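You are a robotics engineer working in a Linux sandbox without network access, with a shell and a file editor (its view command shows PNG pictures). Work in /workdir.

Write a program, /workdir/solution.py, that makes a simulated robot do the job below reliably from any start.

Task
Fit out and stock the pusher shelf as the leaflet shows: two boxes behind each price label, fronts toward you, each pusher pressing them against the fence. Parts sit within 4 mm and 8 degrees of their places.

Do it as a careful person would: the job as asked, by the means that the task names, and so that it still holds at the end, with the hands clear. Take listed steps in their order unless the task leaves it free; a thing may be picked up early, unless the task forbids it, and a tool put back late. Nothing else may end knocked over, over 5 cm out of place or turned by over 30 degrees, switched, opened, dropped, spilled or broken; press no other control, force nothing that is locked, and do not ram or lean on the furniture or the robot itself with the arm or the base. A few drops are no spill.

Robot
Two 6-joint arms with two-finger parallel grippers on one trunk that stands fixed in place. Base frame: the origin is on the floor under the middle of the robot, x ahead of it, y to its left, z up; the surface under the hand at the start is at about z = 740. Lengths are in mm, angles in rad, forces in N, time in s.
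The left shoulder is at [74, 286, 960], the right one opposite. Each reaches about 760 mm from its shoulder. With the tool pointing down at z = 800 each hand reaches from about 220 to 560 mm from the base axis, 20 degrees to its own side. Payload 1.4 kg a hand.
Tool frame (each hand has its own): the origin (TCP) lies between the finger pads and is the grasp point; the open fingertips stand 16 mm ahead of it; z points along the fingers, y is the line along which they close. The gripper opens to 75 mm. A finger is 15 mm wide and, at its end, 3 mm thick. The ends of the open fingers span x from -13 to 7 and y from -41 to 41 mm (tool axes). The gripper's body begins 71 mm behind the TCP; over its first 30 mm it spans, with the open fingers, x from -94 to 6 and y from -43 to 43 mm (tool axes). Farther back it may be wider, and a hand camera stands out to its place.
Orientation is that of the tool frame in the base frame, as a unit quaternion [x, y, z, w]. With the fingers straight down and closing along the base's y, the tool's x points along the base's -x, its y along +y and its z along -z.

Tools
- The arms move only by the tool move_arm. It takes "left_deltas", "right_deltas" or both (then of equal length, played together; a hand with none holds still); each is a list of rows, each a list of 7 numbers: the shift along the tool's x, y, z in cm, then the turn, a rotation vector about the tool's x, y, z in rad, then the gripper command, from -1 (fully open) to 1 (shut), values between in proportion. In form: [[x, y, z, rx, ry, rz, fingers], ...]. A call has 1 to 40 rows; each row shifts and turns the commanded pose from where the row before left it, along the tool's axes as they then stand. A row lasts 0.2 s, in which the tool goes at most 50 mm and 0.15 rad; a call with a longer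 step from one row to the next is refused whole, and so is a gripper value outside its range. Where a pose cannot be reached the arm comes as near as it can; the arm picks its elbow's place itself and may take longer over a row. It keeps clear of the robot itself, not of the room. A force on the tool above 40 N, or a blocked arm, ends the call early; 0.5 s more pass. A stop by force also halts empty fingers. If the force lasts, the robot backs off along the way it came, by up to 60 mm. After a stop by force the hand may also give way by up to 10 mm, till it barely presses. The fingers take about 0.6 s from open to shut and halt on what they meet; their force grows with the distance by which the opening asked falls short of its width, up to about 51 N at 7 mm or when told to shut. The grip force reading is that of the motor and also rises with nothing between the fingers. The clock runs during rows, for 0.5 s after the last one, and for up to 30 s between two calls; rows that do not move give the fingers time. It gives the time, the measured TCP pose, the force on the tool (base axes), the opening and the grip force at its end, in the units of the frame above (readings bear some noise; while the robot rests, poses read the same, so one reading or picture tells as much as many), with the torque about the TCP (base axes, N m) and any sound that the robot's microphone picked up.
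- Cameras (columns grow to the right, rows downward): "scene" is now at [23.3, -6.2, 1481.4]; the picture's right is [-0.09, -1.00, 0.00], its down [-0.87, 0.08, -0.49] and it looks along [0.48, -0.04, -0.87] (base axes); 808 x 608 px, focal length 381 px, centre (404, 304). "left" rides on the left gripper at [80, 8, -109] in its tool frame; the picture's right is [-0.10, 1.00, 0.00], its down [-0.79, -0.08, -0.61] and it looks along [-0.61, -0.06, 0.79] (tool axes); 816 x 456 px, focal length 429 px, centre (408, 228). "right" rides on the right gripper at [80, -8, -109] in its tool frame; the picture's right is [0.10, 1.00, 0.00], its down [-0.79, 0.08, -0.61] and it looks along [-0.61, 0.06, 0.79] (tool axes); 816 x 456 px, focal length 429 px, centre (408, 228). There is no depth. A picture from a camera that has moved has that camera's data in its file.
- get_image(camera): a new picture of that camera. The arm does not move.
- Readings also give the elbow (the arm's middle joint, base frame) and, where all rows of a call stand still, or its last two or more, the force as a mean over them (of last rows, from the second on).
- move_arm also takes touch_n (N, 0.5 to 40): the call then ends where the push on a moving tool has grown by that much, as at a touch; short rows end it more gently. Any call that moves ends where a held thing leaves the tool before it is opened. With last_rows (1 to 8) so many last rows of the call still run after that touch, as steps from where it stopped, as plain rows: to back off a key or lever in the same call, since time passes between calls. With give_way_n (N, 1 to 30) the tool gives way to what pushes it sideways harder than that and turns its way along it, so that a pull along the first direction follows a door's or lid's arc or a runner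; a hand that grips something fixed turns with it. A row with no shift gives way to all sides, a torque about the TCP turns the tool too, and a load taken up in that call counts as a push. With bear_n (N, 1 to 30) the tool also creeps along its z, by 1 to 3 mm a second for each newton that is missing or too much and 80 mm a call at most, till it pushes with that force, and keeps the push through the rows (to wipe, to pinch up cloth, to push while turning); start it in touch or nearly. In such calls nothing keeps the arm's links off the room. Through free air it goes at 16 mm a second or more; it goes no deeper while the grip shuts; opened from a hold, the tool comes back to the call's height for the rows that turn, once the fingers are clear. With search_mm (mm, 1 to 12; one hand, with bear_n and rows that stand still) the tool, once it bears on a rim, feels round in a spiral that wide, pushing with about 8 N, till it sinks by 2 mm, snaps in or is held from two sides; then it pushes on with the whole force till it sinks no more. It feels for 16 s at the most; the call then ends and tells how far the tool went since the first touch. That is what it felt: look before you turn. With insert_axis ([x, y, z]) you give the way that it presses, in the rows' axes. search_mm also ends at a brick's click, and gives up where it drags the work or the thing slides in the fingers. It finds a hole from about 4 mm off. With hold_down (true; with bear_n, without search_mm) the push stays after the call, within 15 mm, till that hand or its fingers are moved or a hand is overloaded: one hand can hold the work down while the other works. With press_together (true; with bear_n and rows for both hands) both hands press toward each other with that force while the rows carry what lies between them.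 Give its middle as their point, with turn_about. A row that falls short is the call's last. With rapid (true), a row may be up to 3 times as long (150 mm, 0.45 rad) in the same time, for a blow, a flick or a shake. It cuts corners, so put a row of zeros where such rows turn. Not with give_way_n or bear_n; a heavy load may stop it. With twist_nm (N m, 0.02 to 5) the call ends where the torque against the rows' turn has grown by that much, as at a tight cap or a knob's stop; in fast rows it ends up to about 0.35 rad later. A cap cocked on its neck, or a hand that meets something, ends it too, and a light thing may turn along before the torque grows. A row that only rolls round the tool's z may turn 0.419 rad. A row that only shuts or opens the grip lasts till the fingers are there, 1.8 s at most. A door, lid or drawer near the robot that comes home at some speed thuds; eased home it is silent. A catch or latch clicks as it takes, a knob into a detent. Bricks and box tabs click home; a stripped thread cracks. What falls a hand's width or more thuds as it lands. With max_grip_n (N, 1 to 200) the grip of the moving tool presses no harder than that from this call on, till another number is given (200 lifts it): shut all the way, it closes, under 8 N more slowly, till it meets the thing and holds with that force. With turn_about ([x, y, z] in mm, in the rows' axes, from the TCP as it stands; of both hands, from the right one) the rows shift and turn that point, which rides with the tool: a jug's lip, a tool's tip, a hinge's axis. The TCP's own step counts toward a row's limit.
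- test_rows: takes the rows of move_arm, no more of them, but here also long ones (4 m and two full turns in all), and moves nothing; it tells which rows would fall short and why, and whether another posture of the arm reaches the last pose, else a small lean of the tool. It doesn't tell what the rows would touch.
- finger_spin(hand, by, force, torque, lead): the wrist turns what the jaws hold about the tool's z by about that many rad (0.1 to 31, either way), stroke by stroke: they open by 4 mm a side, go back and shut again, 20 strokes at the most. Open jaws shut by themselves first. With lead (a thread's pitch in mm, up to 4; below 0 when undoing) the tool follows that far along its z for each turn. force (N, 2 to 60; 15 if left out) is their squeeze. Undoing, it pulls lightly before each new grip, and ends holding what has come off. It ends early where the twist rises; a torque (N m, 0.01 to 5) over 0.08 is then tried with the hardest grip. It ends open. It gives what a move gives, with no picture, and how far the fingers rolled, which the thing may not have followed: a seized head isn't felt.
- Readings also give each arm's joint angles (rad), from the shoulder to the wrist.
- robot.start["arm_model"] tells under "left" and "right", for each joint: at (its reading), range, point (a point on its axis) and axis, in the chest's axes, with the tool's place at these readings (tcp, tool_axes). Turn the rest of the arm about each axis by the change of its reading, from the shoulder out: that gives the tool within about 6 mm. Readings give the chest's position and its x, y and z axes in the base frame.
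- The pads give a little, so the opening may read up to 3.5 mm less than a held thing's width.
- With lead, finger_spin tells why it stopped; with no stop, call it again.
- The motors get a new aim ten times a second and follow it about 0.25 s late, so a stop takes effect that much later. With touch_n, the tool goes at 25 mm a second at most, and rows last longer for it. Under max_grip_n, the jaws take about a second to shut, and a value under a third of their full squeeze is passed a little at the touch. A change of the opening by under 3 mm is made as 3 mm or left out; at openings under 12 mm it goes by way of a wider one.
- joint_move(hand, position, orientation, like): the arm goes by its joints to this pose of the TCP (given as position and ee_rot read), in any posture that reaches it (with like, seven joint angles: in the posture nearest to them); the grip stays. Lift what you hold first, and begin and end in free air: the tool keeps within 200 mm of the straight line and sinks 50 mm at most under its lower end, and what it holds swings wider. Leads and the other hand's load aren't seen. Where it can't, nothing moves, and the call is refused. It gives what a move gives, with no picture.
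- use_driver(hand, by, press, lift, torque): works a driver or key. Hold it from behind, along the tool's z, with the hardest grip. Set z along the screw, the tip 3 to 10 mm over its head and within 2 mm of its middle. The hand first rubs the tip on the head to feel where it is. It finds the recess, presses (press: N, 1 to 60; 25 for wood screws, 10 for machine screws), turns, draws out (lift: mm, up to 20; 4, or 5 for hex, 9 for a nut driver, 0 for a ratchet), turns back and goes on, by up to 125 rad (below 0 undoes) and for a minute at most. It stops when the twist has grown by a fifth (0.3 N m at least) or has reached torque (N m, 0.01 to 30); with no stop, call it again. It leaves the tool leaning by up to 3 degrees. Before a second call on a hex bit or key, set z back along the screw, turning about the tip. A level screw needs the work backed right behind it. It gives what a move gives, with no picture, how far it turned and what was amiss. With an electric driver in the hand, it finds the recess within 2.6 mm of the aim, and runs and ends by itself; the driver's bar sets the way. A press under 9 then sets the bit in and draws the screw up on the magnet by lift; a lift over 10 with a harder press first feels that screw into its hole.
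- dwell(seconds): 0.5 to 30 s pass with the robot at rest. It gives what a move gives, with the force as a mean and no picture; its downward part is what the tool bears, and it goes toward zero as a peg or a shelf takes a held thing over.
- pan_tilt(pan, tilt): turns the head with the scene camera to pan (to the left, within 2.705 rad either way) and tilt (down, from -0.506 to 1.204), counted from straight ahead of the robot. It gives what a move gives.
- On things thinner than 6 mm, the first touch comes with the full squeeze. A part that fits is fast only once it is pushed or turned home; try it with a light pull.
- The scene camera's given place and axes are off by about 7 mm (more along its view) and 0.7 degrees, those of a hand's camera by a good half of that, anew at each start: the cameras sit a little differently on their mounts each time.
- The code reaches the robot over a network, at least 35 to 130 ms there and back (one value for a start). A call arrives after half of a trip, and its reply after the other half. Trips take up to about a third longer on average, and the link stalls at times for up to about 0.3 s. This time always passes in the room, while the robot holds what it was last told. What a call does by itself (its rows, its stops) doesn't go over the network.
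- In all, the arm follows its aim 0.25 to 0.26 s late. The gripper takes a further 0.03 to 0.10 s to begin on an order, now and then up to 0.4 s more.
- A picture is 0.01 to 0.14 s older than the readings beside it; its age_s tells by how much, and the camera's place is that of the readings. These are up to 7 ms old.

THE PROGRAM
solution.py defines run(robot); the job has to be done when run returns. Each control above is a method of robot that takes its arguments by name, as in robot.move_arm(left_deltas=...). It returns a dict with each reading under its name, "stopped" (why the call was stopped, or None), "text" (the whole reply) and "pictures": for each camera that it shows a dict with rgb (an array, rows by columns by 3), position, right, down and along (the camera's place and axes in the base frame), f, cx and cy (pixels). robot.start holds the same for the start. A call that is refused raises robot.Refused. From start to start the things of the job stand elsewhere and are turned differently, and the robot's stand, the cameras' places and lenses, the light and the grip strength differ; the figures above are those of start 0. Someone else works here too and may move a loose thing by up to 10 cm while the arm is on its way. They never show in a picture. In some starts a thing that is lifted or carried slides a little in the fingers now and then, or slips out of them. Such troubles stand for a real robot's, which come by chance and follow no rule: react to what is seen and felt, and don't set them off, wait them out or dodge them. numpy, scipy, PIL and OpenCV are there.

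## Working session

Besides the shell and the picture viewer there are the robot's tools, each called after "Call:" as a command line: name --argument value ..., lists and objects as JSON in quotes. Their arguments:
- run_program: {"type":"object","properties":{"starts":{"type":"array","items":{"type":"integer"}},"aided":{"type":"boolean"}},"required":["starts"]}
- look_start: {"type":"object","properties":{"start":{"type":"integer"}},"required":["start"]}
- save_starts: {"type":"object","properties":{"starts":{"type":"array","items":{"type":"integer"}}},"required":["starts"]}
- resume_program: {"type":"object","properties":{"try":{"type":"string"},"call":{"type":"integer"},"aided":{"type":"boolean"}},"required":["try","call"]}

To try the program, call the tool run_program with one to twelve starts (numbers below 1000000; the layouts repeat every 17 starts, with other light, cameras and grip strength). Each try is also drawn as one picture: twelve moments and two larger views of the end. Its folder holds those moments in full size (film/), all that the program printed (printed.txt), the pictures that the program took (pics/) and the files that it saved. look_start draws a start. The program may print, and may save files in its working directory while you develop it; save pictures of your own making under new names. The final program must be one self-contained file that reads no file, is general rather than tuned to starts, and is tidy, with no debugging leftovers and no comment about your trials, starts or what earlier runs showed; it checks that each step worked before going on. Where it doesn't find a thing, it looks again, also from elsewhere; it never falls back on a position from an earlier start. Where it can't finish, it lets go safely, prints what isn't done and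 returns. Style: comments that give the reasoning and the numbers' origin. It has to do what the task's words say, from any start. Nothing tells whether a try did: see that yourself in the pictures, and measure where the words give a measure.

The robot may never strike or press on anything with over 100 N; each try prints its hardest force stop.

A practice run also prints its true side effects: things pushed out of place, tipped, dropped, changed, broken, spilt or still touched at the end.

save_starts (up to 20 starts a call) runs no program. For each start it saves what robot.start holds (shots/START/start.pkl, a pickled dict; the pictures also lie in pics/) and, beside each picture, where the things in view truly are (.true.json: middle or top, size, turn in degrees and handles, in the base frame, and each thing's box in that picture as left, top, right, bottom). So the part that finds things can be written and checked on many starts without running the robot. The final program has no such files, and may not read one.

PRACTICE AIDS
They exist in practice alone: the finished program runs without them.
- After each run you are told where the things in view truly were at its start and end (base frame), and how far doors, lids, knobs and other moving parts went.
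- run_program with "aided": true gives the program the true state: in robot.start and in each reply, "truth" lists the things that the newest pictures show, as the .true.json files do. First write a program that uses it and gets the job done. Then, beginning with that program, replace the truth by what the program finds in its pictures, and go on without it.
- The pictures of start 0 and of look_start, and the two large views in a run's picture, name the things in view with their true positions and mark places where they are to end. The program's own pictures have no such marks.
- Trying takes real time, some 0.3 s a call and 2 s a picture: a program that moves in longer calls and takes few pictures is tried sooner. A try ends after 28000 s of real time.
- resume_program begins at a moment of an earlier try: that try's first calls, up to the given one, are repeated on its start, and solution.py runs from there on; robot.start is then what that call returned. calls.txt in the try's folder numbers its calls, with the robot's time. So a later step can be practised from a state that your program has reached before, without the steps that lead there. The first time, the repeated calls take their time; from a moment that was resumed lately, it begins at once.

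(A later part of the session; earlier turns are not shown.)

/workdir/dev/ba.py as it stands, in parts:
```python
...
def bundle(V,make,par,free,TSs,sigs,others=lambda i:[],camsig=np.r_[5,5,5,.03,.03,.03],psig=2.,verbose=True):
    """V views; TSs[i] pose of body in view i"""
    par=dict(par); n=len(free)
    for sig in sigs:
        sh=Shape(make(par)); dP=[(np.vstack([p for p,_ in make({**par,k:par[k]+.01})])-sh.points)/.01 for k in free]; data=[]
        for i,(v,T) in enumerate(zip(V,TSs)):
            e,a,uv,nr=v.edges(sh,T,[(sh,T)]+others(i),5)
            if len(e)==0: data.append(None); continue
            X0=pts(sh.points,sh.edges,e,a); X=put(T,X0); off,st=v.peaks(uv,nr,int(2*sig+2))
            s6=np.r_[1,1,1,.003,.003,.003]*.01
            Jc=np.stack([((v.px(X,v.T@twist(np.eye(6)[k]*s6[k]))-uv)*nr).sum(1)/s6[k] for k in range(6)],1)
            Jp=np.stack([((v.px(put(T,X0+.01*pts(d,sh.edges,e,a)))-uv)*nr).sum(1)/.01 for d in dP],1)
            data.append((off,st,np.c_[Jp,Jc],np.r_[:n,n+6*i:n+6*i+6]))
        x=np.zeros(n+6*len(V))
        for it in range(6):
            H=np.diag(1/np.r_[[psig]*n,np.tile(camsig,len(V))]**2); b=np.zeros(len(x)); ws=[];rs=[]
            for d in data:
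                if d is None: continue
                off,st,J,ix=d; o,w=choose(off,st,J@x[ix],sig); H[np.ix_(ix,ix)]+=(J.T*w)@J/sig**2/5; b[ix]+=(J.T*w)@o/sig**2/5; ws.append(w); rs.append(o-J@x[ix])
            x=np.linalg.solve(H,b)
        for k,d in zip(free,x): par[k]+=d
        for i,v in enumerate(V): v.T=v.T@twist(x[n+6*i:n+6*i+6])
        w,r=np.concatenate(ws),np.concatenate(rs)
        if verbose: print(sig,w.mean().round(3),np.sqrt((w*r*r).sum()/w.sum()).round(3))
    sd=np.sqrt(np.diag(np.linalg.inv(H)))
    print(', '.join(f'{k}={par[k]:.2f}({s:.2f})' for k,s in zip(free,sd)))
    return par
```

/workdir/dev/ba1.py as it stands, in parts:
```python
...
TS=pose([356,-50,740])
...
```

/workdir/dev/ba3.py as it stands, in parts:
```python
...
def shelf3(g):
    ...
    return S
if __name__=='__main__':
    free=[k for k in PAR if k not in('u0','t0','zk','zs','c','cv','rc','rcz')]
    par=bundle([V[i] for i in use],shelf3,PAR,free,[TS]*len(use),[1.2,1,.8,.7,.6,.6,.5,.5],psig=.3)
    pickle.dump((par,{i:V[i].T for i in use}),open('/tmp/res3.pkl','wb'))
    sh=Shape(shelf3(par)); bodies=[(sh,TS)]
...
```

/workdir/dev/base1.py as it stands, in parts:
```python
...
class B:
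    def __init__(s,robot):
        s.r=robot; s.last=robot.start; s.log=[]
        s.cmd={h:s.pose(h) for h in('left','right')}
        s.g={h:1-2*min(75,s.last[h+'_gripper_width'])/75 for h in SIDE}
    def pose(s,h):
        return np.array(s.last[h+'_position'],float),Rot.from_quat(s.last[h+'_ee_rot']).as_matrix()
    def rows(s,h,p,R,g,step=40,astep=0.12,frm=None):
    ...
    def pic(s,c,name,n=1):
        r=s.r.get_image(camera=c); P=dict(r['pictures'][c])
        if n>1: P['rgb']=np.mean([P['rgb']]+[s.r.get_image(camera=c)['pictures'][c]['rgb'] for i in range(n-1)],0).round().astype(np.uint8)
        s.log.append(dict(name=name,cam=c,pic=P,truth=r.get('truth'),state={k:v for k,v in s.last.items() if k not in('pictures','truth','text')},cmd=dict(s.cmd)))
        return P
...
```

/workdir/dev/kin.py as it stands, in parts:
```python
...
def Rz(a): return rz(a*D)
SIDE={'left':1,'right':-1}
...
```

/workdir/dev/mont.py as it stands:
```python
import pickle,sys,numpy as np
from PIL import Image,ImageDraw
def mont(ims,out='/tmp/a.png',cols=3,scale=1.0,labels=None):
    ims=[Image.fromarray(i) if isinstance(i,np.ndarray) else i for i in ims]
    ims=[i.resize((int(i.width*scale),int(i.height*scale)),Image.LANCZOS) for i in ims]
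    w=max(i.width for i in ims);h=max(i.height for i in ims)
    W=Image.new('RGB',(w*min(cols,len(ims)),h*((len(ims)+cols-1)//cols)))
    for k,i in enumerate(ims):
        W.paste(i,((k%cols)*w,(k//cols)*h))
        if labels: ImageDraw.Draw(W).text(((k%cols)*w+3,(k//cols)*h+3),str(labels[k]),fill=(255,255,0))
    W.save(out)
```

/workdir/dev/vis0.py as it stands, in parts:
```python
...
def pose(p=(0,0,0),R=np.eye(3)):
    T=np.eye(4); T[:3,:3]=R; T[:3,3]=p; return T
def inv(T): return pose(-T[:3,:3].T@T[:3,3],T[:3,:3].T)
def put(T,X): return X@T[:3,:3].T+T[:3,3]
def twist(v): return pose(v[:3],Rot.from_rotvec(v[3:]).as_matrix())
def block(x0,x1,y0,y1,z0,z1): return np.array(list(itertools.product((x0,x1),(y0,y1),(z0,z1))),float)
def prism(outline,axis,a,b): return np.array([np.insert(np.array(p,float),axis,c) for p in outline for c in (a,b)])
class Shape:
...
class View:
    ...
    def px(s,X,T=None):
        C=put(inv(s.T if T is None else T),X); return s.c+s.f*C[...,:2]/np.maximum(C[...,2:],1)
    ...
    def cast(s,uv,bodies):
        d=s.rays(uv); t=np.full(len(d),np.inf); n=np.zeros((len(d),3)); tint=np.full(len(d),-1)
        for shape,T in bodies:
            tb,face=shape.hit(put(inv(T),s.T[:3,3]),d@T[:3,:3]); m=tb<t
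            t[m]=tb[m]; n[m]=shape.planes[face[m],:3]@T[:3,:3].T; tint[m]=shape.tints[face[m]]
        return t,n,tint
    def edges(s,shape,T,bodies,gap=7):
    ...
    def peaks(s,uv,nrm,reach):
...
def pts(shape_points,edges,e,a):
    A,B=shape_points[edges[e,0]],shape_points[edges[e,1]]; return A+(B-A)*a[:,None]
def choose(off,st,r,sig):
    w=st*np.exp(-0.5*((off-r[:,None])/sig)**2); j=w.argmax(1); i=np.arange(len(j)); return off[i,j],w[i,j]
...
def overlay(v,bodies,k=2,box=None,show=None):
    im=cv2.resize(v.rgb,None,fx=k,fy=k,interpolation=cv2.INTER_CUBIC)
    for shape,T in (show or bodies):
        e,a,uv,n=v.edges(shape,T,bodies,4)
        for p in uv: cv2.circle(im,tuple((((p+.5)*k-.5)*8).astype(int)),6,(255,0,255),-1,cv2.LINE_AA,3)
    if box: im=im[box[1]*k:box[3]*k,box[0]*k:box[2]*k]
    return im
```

View /tmp/a.png

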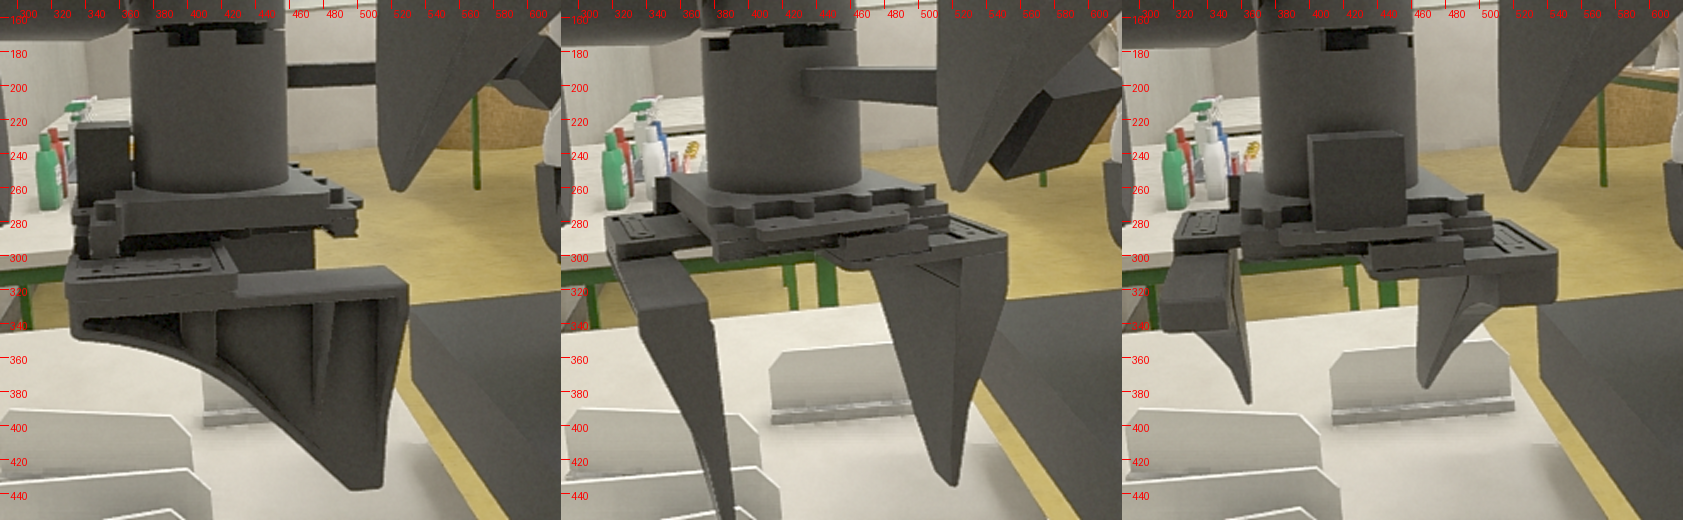

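```bash
cd /workdir/dev; export OMP_NUM_THREADS=1 OPENBLAS_NUM_THREADS=1; cat > ba4.py <<'E'
from vis0 import *
from mont import *
PAR=dict(z0=16,a0=-8,b0=7,t0=3,i0=0,z1=-6,a1=-26,b1=9,t1=7,i1=0,z2=-45,a2=-60,b2=15,t2=21,i2=0,z3=-60,b3=17,t3=22)
def fingers(g,w):
    G=type('G',(),g); S=[]
    secs=[(G.z0,G.a0,G.b0,G.t0,G.i0),(G.z1,G.a1,G.b1,G.t1,G.i1),(G.z2,G.a2,G.b2,G.t2,G.i2),(G.z3,-90,G.b3,G.t3,0)]
    for s in(-1,1):
        P=[np.array([[x,s*(w/2+y),z] for x in(a,b) for y in(0,t)]) for z,a,b,t,i in secs]
        S+=[(np.vstack(P[k:k+2]),0) for k in range(3)]
    return S
V=[];W=[];H=[]
def add(P,st,h):
    v=View(P); T=pose(st[h+'_position'],Rot.from_quat(st[h+'_ee_rot']).as_matrix()); v.T=inv(T)@v.T; v.T0=v.T.copy(); v.mask[350:]=True
    V.append(v); W.append(st[h+'_gripper_width']); H.append(h)
grp=[]
for l in pickle.load(open('../runs/005_start13/log.pkl','rb'))[1:13]: add(l['pic'],l['state'],l['cam']); grp.append(0 if l['cam']=='left' else 1)
for s in range(17):
    d=pickle.load(open(f'../shots/{s}/start.pkl','rb'))
    for h in SIDE: add(d['pictures'][h],d,h); grp.append(max(grp)+1)
def sil(v,sh,reach):
    e,a,uv,n=v.edges(sh,np.eye(4),[(sh,np.eye(4))],6)
    t1,t2=(v.cast(uv+k*n,[(sh,np.eye(4))])[0] for k in(-.3,.3)); ok=np.isinf(t1)!=np.isinf(t2); n=n*np.where(np.isinf(t1),-1,1)[:,None]
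    e,a,uv,n=e[ok],a[ok],uv[ok],n[ok]
    off,st=v.peaks(uv,n,reach); g=cv2.cvtColor(v.img,cv2.COLOR_RGB2GRAY)
    def at(k): m=(uv[:,None]+(off+k)[...,None]*n[:,None]).astype(np.float32); return cv2.remap(g,m[...,0],m[...,1],cv2.INTER_LINEAR)
    i,o=at(-2),at(2); st=st*(i<85)*np.clip((o-i)/25,0,1)
    return e,a,uv,n,off,st
if __name__=='__main__':
    par=dict(PAR); free=[k for k in par if k not in('z0','i0','i1','i2','z3','b3','t3')]; n=len(free); ng=max(grp)+1; X6=np.zeros((ng,6))
    for sig in(20,15,12,8,6,4,3,2,1.5,1,.8,.6,.6,.6):
        data=[]; 
        for v,w,g in zip(V,W,grp):
            v.T=v.T0@twist(X6[g]); sh=Shape(fingers(par,w)); e,a,uv,nr,off,st=sil(v,sh,int(2*sig+2)); X=pts(sh.points,sh.edges,e,a)
            s6=np.r_[1,1,1,.003,.003,.003]*.01
            Jc=np.stack([((v.px(X,v.T0@twist(X6[g]+np.eye(6)[k]*s6[k]))-uv)*nr).sum(1)/s6[k] for k in range(6)],1)
            Jp=np.stack([((v.px(pts(np.vstack([p for p,_ in fingers({**par,k:par[k]+.01},w)]),sh.edges,e,a))-uv)*nr).sum(1)/.01 for k in free],1)
            data.append((off,st,np.c_[Jp,Jc],np.r_[:n,n+6*g:n+6*g+6]))
        x=np.zeros(n+6*ng); pr=1/np.r_[[2]*n,np.tile(np.r_[2.5,2.5,2.5,.005,.005,.005],ng)]**2
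        for it in range(5):
            Hh=np.diag(pr); b=-pr*np.r_[np.zeros(n),X6.ravel()]; ws=[];rs=[]
            for off,st,J,ix in data:
                o,w=choose(off,st,J@x[ix],sig); Hh[np.ix_(ix,ix)]+=(J.T*w)@J/sig**2/3; b[ix]+=(J.T*w)@o/sig**2/3; ws.append(w); rs.append(o-J@x[ix])
            x=np.linalg.solve(Hh,b)
        for k,d in zip(free,x): par[k]+=d
        X6+=x[n:].reshape(-1,6); w,r=np.concatenate(ws),np.concatenate(rs)
    print(sig,w.mean(),np.sqrt((w*r*r).sum()/w.sum()))
    sd=np.sqrt(np.diag(np.linalg.inv(Hh))); print(', '.join(f'{k}={par[k]:.2f}({s:.2f})' for k,s in zip(free,sd)))
    X6[:,3:]/=D; print(X6[:2],X6[28:30],X6.mean(0),X6.std(0),sd[n+12:n+18]/np.r_[1,1,1,D,D,D],[round(w.mean(),2) for w in ws],sep='\n')
    pickle.dump(par,open('/tmp/fing.pkl','wb'))
    G=lambda a:(255*(a/255.)**0.6).astype(np.uint8)
    mont([G(overlay(V[i],[(Shape(fingers(par,W[i])),np.eye(4))],2,(60,140,760,400))) for i in(1,4,11)],cols=1)
E
time python3 ba4.py
```

```text
0.6 0.6642531321594815 0.2626353427653321
a0=-5.45(0.22), b0=6.40(0.18), t0=2.77(0.05), z1=-11.36(0.18), a1=-26.18(0.21), b1=6.85(0.19), t1=7.38(0.06), z2=-54.67(0.26), a2=-46.49(0.57), b2=7.16(0.20), t2=25.20(0.11)
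[[-2.54 -2.44  1.68  0.37  0.57  0.2 ]
 [ 5.56  0.57 -1.96  0.5   0.15 -0.11]]
[[-1.25 -2.23  1.7   0.27  0.07  0.37]
 [ 5.38  0.06 -2.33  0.37  0.23 -0.13]]
[-0.26 -0.89  1.04  0.02  0.   -0.03]
[2.83 2.28 4.89 0.27 0.19 0.25]
[0.58 0.26 0.23 0.13 0.22 0.1 ]
[np.float64(0.73), np.float64(0.68), np.float64(0.73), np.float64(0.54), np.float64(0.35), np.float64(0.54), np.float64(0.64), np.float64(0.62), np.float64(0.64), np.float64(0.61), np.float64(0.6), np.float64(0.57), np.float64(0.73), np.float64(0.69), np.float64(0.63), np.float64(0.75), np.float64(0.72), np.float64(0.57), np.float64(0.66), np.float64(0.64), np.float64(0.66), np.float64(0.69), np.float64(0.79), np.float64(0.72), np.float64(0.58), np.float64(0.6), np.float64(0.69), np.float64(0.64), np.float64(0.68), np.float64(0.75), np.float64(0.69), np.float64(0.67), np.float64(0.74), np.float64(0.7), np.float64(0.78), np.float64(0.65), np.float64(0.73), np.float64(0.68), np.float64(0.75), np.float64(0.74), np.float64(0.73), np.float64(0.65), np.float64(0.74), np.float64(0.68), np.float64(0.69), np.float64(0.59)]
real	0m9.708s
user	0m9.270s
sys	0m0.723s
```

View /tmp/a.png

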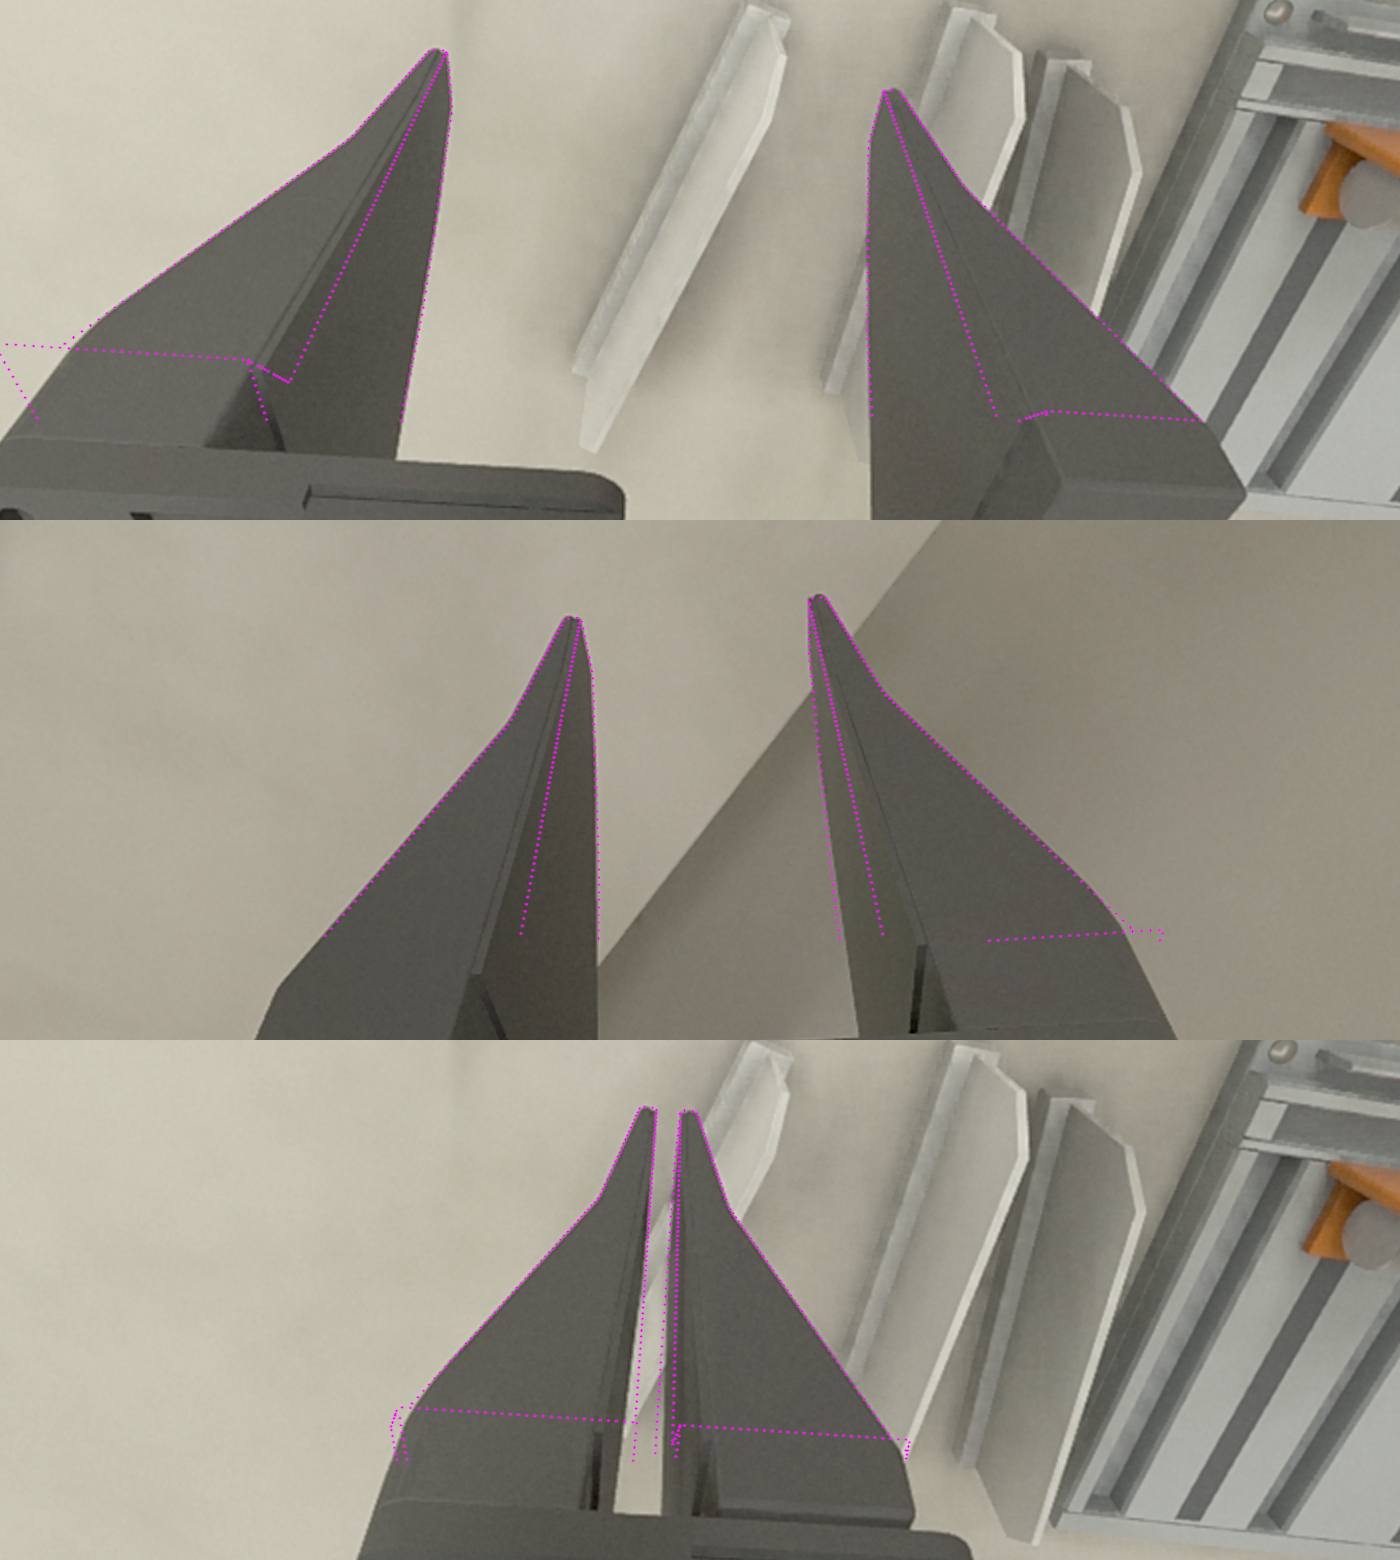

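```bash
cd /workdir/dev; export OMP_NUM_THREADS=1 OPENBLAS_NUM_THREADS=1; sed -i "s/for y in(0,t)\]) for z,a,b,t,i in secs/for y in(G.i0+G.i1*(16-z)\/60,t)]) for z,a,b,t,i in secs/; s/('z0','i0','i1','i2','z3','b3','t3')/('z0','i2','z3','b3','t3')/; s/t1=7,i1=0/t1=7,i1=2.5/; s/b3=17,t3=22/b3=8,t3=25/; s/v.mask\[350:\]=True/v.mask[335:]=True/; s/\[2.5,2.5,2.5,/[2.5,2.5,4.5,/; s/np.r_\[2.5,2.5,2.5,/np.r_[2.5,2.5,4.5,/; s/,\[round(w.mean(),2) for w in ws\]//" ba4.py; python3 ba4.py; cat > ba5.py <<'E'
from ba1 import *
from ba import *
from ba3 import shelf3
par,res=pickle.load(open('/tmp/res3.pkl','rb'))
for i in use: V[i].T=res[i]
S=(Shape(shelf3(par)),TS)
def divider(g):
    G=type('G',(),g)
    return [(block(-G.fl,G.fl,-G.fw,G.fw,0,G.fz),0),(prism([(-G.l,G.fz),(G.l,G.fz),(G.l,G.h-G.cz),(G.l-G.cx,G.h),(G.cx-G.l,G.h),(-G.l,G.h-G.cz)],1,-G.t,G.t),1)]
def fence(g):
    G=type('G',(),g)
    return [(block(-G.fl,G.fl,-G.fw,G.fw,0,G.fz),0),(block(-G.l,G.l,G.y-G.t,G.y+G.t,G.fz,G.h),1)]
def strip(g):
    G=type('G',(),g)
    return [(block(-G.l,G.l,-G.t,G.t,0,G.h),0)]
def fitbody(make,par,T,I,free,sigs=(6,4,3,2,1.5,1,.8,.7,.7)):
    def mk(g): 
        M=twist(np.r_[g['dx'],g['dy'],g['dz'],0,0,g['da']/100]); return [(put(M,p),t) for p,t in make(g)]
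    par=dict(par,dx=0,dy=0,dz=.8,da=0)
    par=bundle([V[i] for i in I],mk,par,['dx','dy','da'],[T]*len(I),sigs[:4],lambda i:[S],np.r_[.1,.1,.1,.0003,.0003,.0003],verbose=False)
    par=bundle([V[i] for i in I],mk,par,free+['dx','dy','da'],[T]*len(I),sigs[2:],lambda i:[S],np.r_[.1,.1,.1,.0003,.0003,.0003],psig=1,verbose=False)
    return Shape(mk(par)),T
d=fitbody(divider,dict(fl=81.5,fw=8,fz=10,l=81.5,h=66,cz=14,cx=12,t=1.5),pose([421,-410,740],Rz(-15)),[1,2,14,15,6,10],'fl fw fz l h cz cx t'.split())
d2=fitbody(divider,dict(fl=81.5,fw=8,fz=10,l=81.5,h=66,cz=14,cx=12,t=1.5),pose([423,-276,740],Rz(6)),[0,1,2,3,15,10],'fl fw fz l h cz cx t'.split())
f=fitbody(fence,dict(fl=170,fw=6,fz=10,l=170,h=46,t=2,y=0),pose([265,-46,740],Rz(-88)),[3,4,5,6,12,19,22,23,24,26,27],'fl fw fz l h t y'.split())
s=fitbody(strip,dict(l=164,h=30,t=5.5),pose([222,-129,740],Rz(-88)),[3,4,5,6,12,19,22,23,24,26,27],'l h t'.split())
bodies=[S,d,d2,f,s]
def Z(i,b,k=3): return overlay(V[i],bodies,k,(816-b[2],456-b[3],816-b[0],456-b[1]),bodies[1:])[::-1,::-1].copy()
mont([Z(14,(240,260,420,440)),Z(4,(170,260,350,440)),Z(23,(480,260,660,440)),Z(26,(560,266,740,446)),Z(3,(540,250,720,430)),Z(5,(160,200,340,380))],cols=3)
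E
python3 ba5.py
```

```text
0.6 0.7532573314721995 0.242190159090182
a0=-4.44(0.22), b0=7.66(0.18), t0=2.76(0.05), i0=-0.06(0.04), z1=-10.90(0.23), a1=-28.06(0.27), b1=7.84(0.19), t1=7.47(0.06), i1=1.82(0.11), z2=-46.81(0.27), a2=-50.71(0.87), b2=8.04(0.21), t2=22.32(0.11)
[[-2.55 -3.64  1.16  0.32  0.53  0.23]
 [ 5.66 -0.57 -2.43  0.49  0.16 -0.14]]
[[-1.56 -3.21  1.16  0.3   0.16  0.34]
 [ 5.58 -0.94 -2.85  0.4   0.19 -0.12]]
[-0.27 -1.89  0.47  0.04  0.   -0.03]
[2.81 2.29 4.98 0.26 0.18 0.25]
[0.55 0.28 0.25 0.13 0.2  0.1 ]
dx=-0.17(0.60), dy=3.53(0.17), da=3.09(0.32)
fl=81.87(0.36), fw=7.80(0.14), fz=11.27(0.29), l=81.63(0.43), h=64.15(0.33), cz=15.31(0.80), cx=13.01(0.70), t=1.40(0.06), dx=-0.63(0.27), dy=3.24(0.13), da=2.06(0.14)
dx=1.13(0.28), dy=0.59(0.11), da=0.61(0.19)
fl=81.35(0.20), fw=8.02(0.08), fz=10.11(0.23), l=79.70(0.14), h=64.08(0.19), cz=15.62(0.40), cx=13.98(0.34), t=1.39(0.04), dx=-0.18(0.15), dy=-0.08(0.08), da=0.77(0.09)
dx=0.11(0.23), dy=0.22(0.08), da=0.92(0.07)
fl=170.13(0.17), fw=5.94(0.05), fz=10.58(0.12), l=169.81(0.13), h=43.91(0.10), t=1.73(0.03), y=-0.12(0.05), dx=0.18(0.11), dy=0.24(0.06), da=0.89(0.03)
dx=0.35(0.36), dy=0.61(0.09), da=0.11(0.09)
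l=164.29(0.16), h=29.10(0.12), t=5.32(0.03), dx=0.05(0.16), dy=0.62(0.05), da=-0.08(0.04)
```

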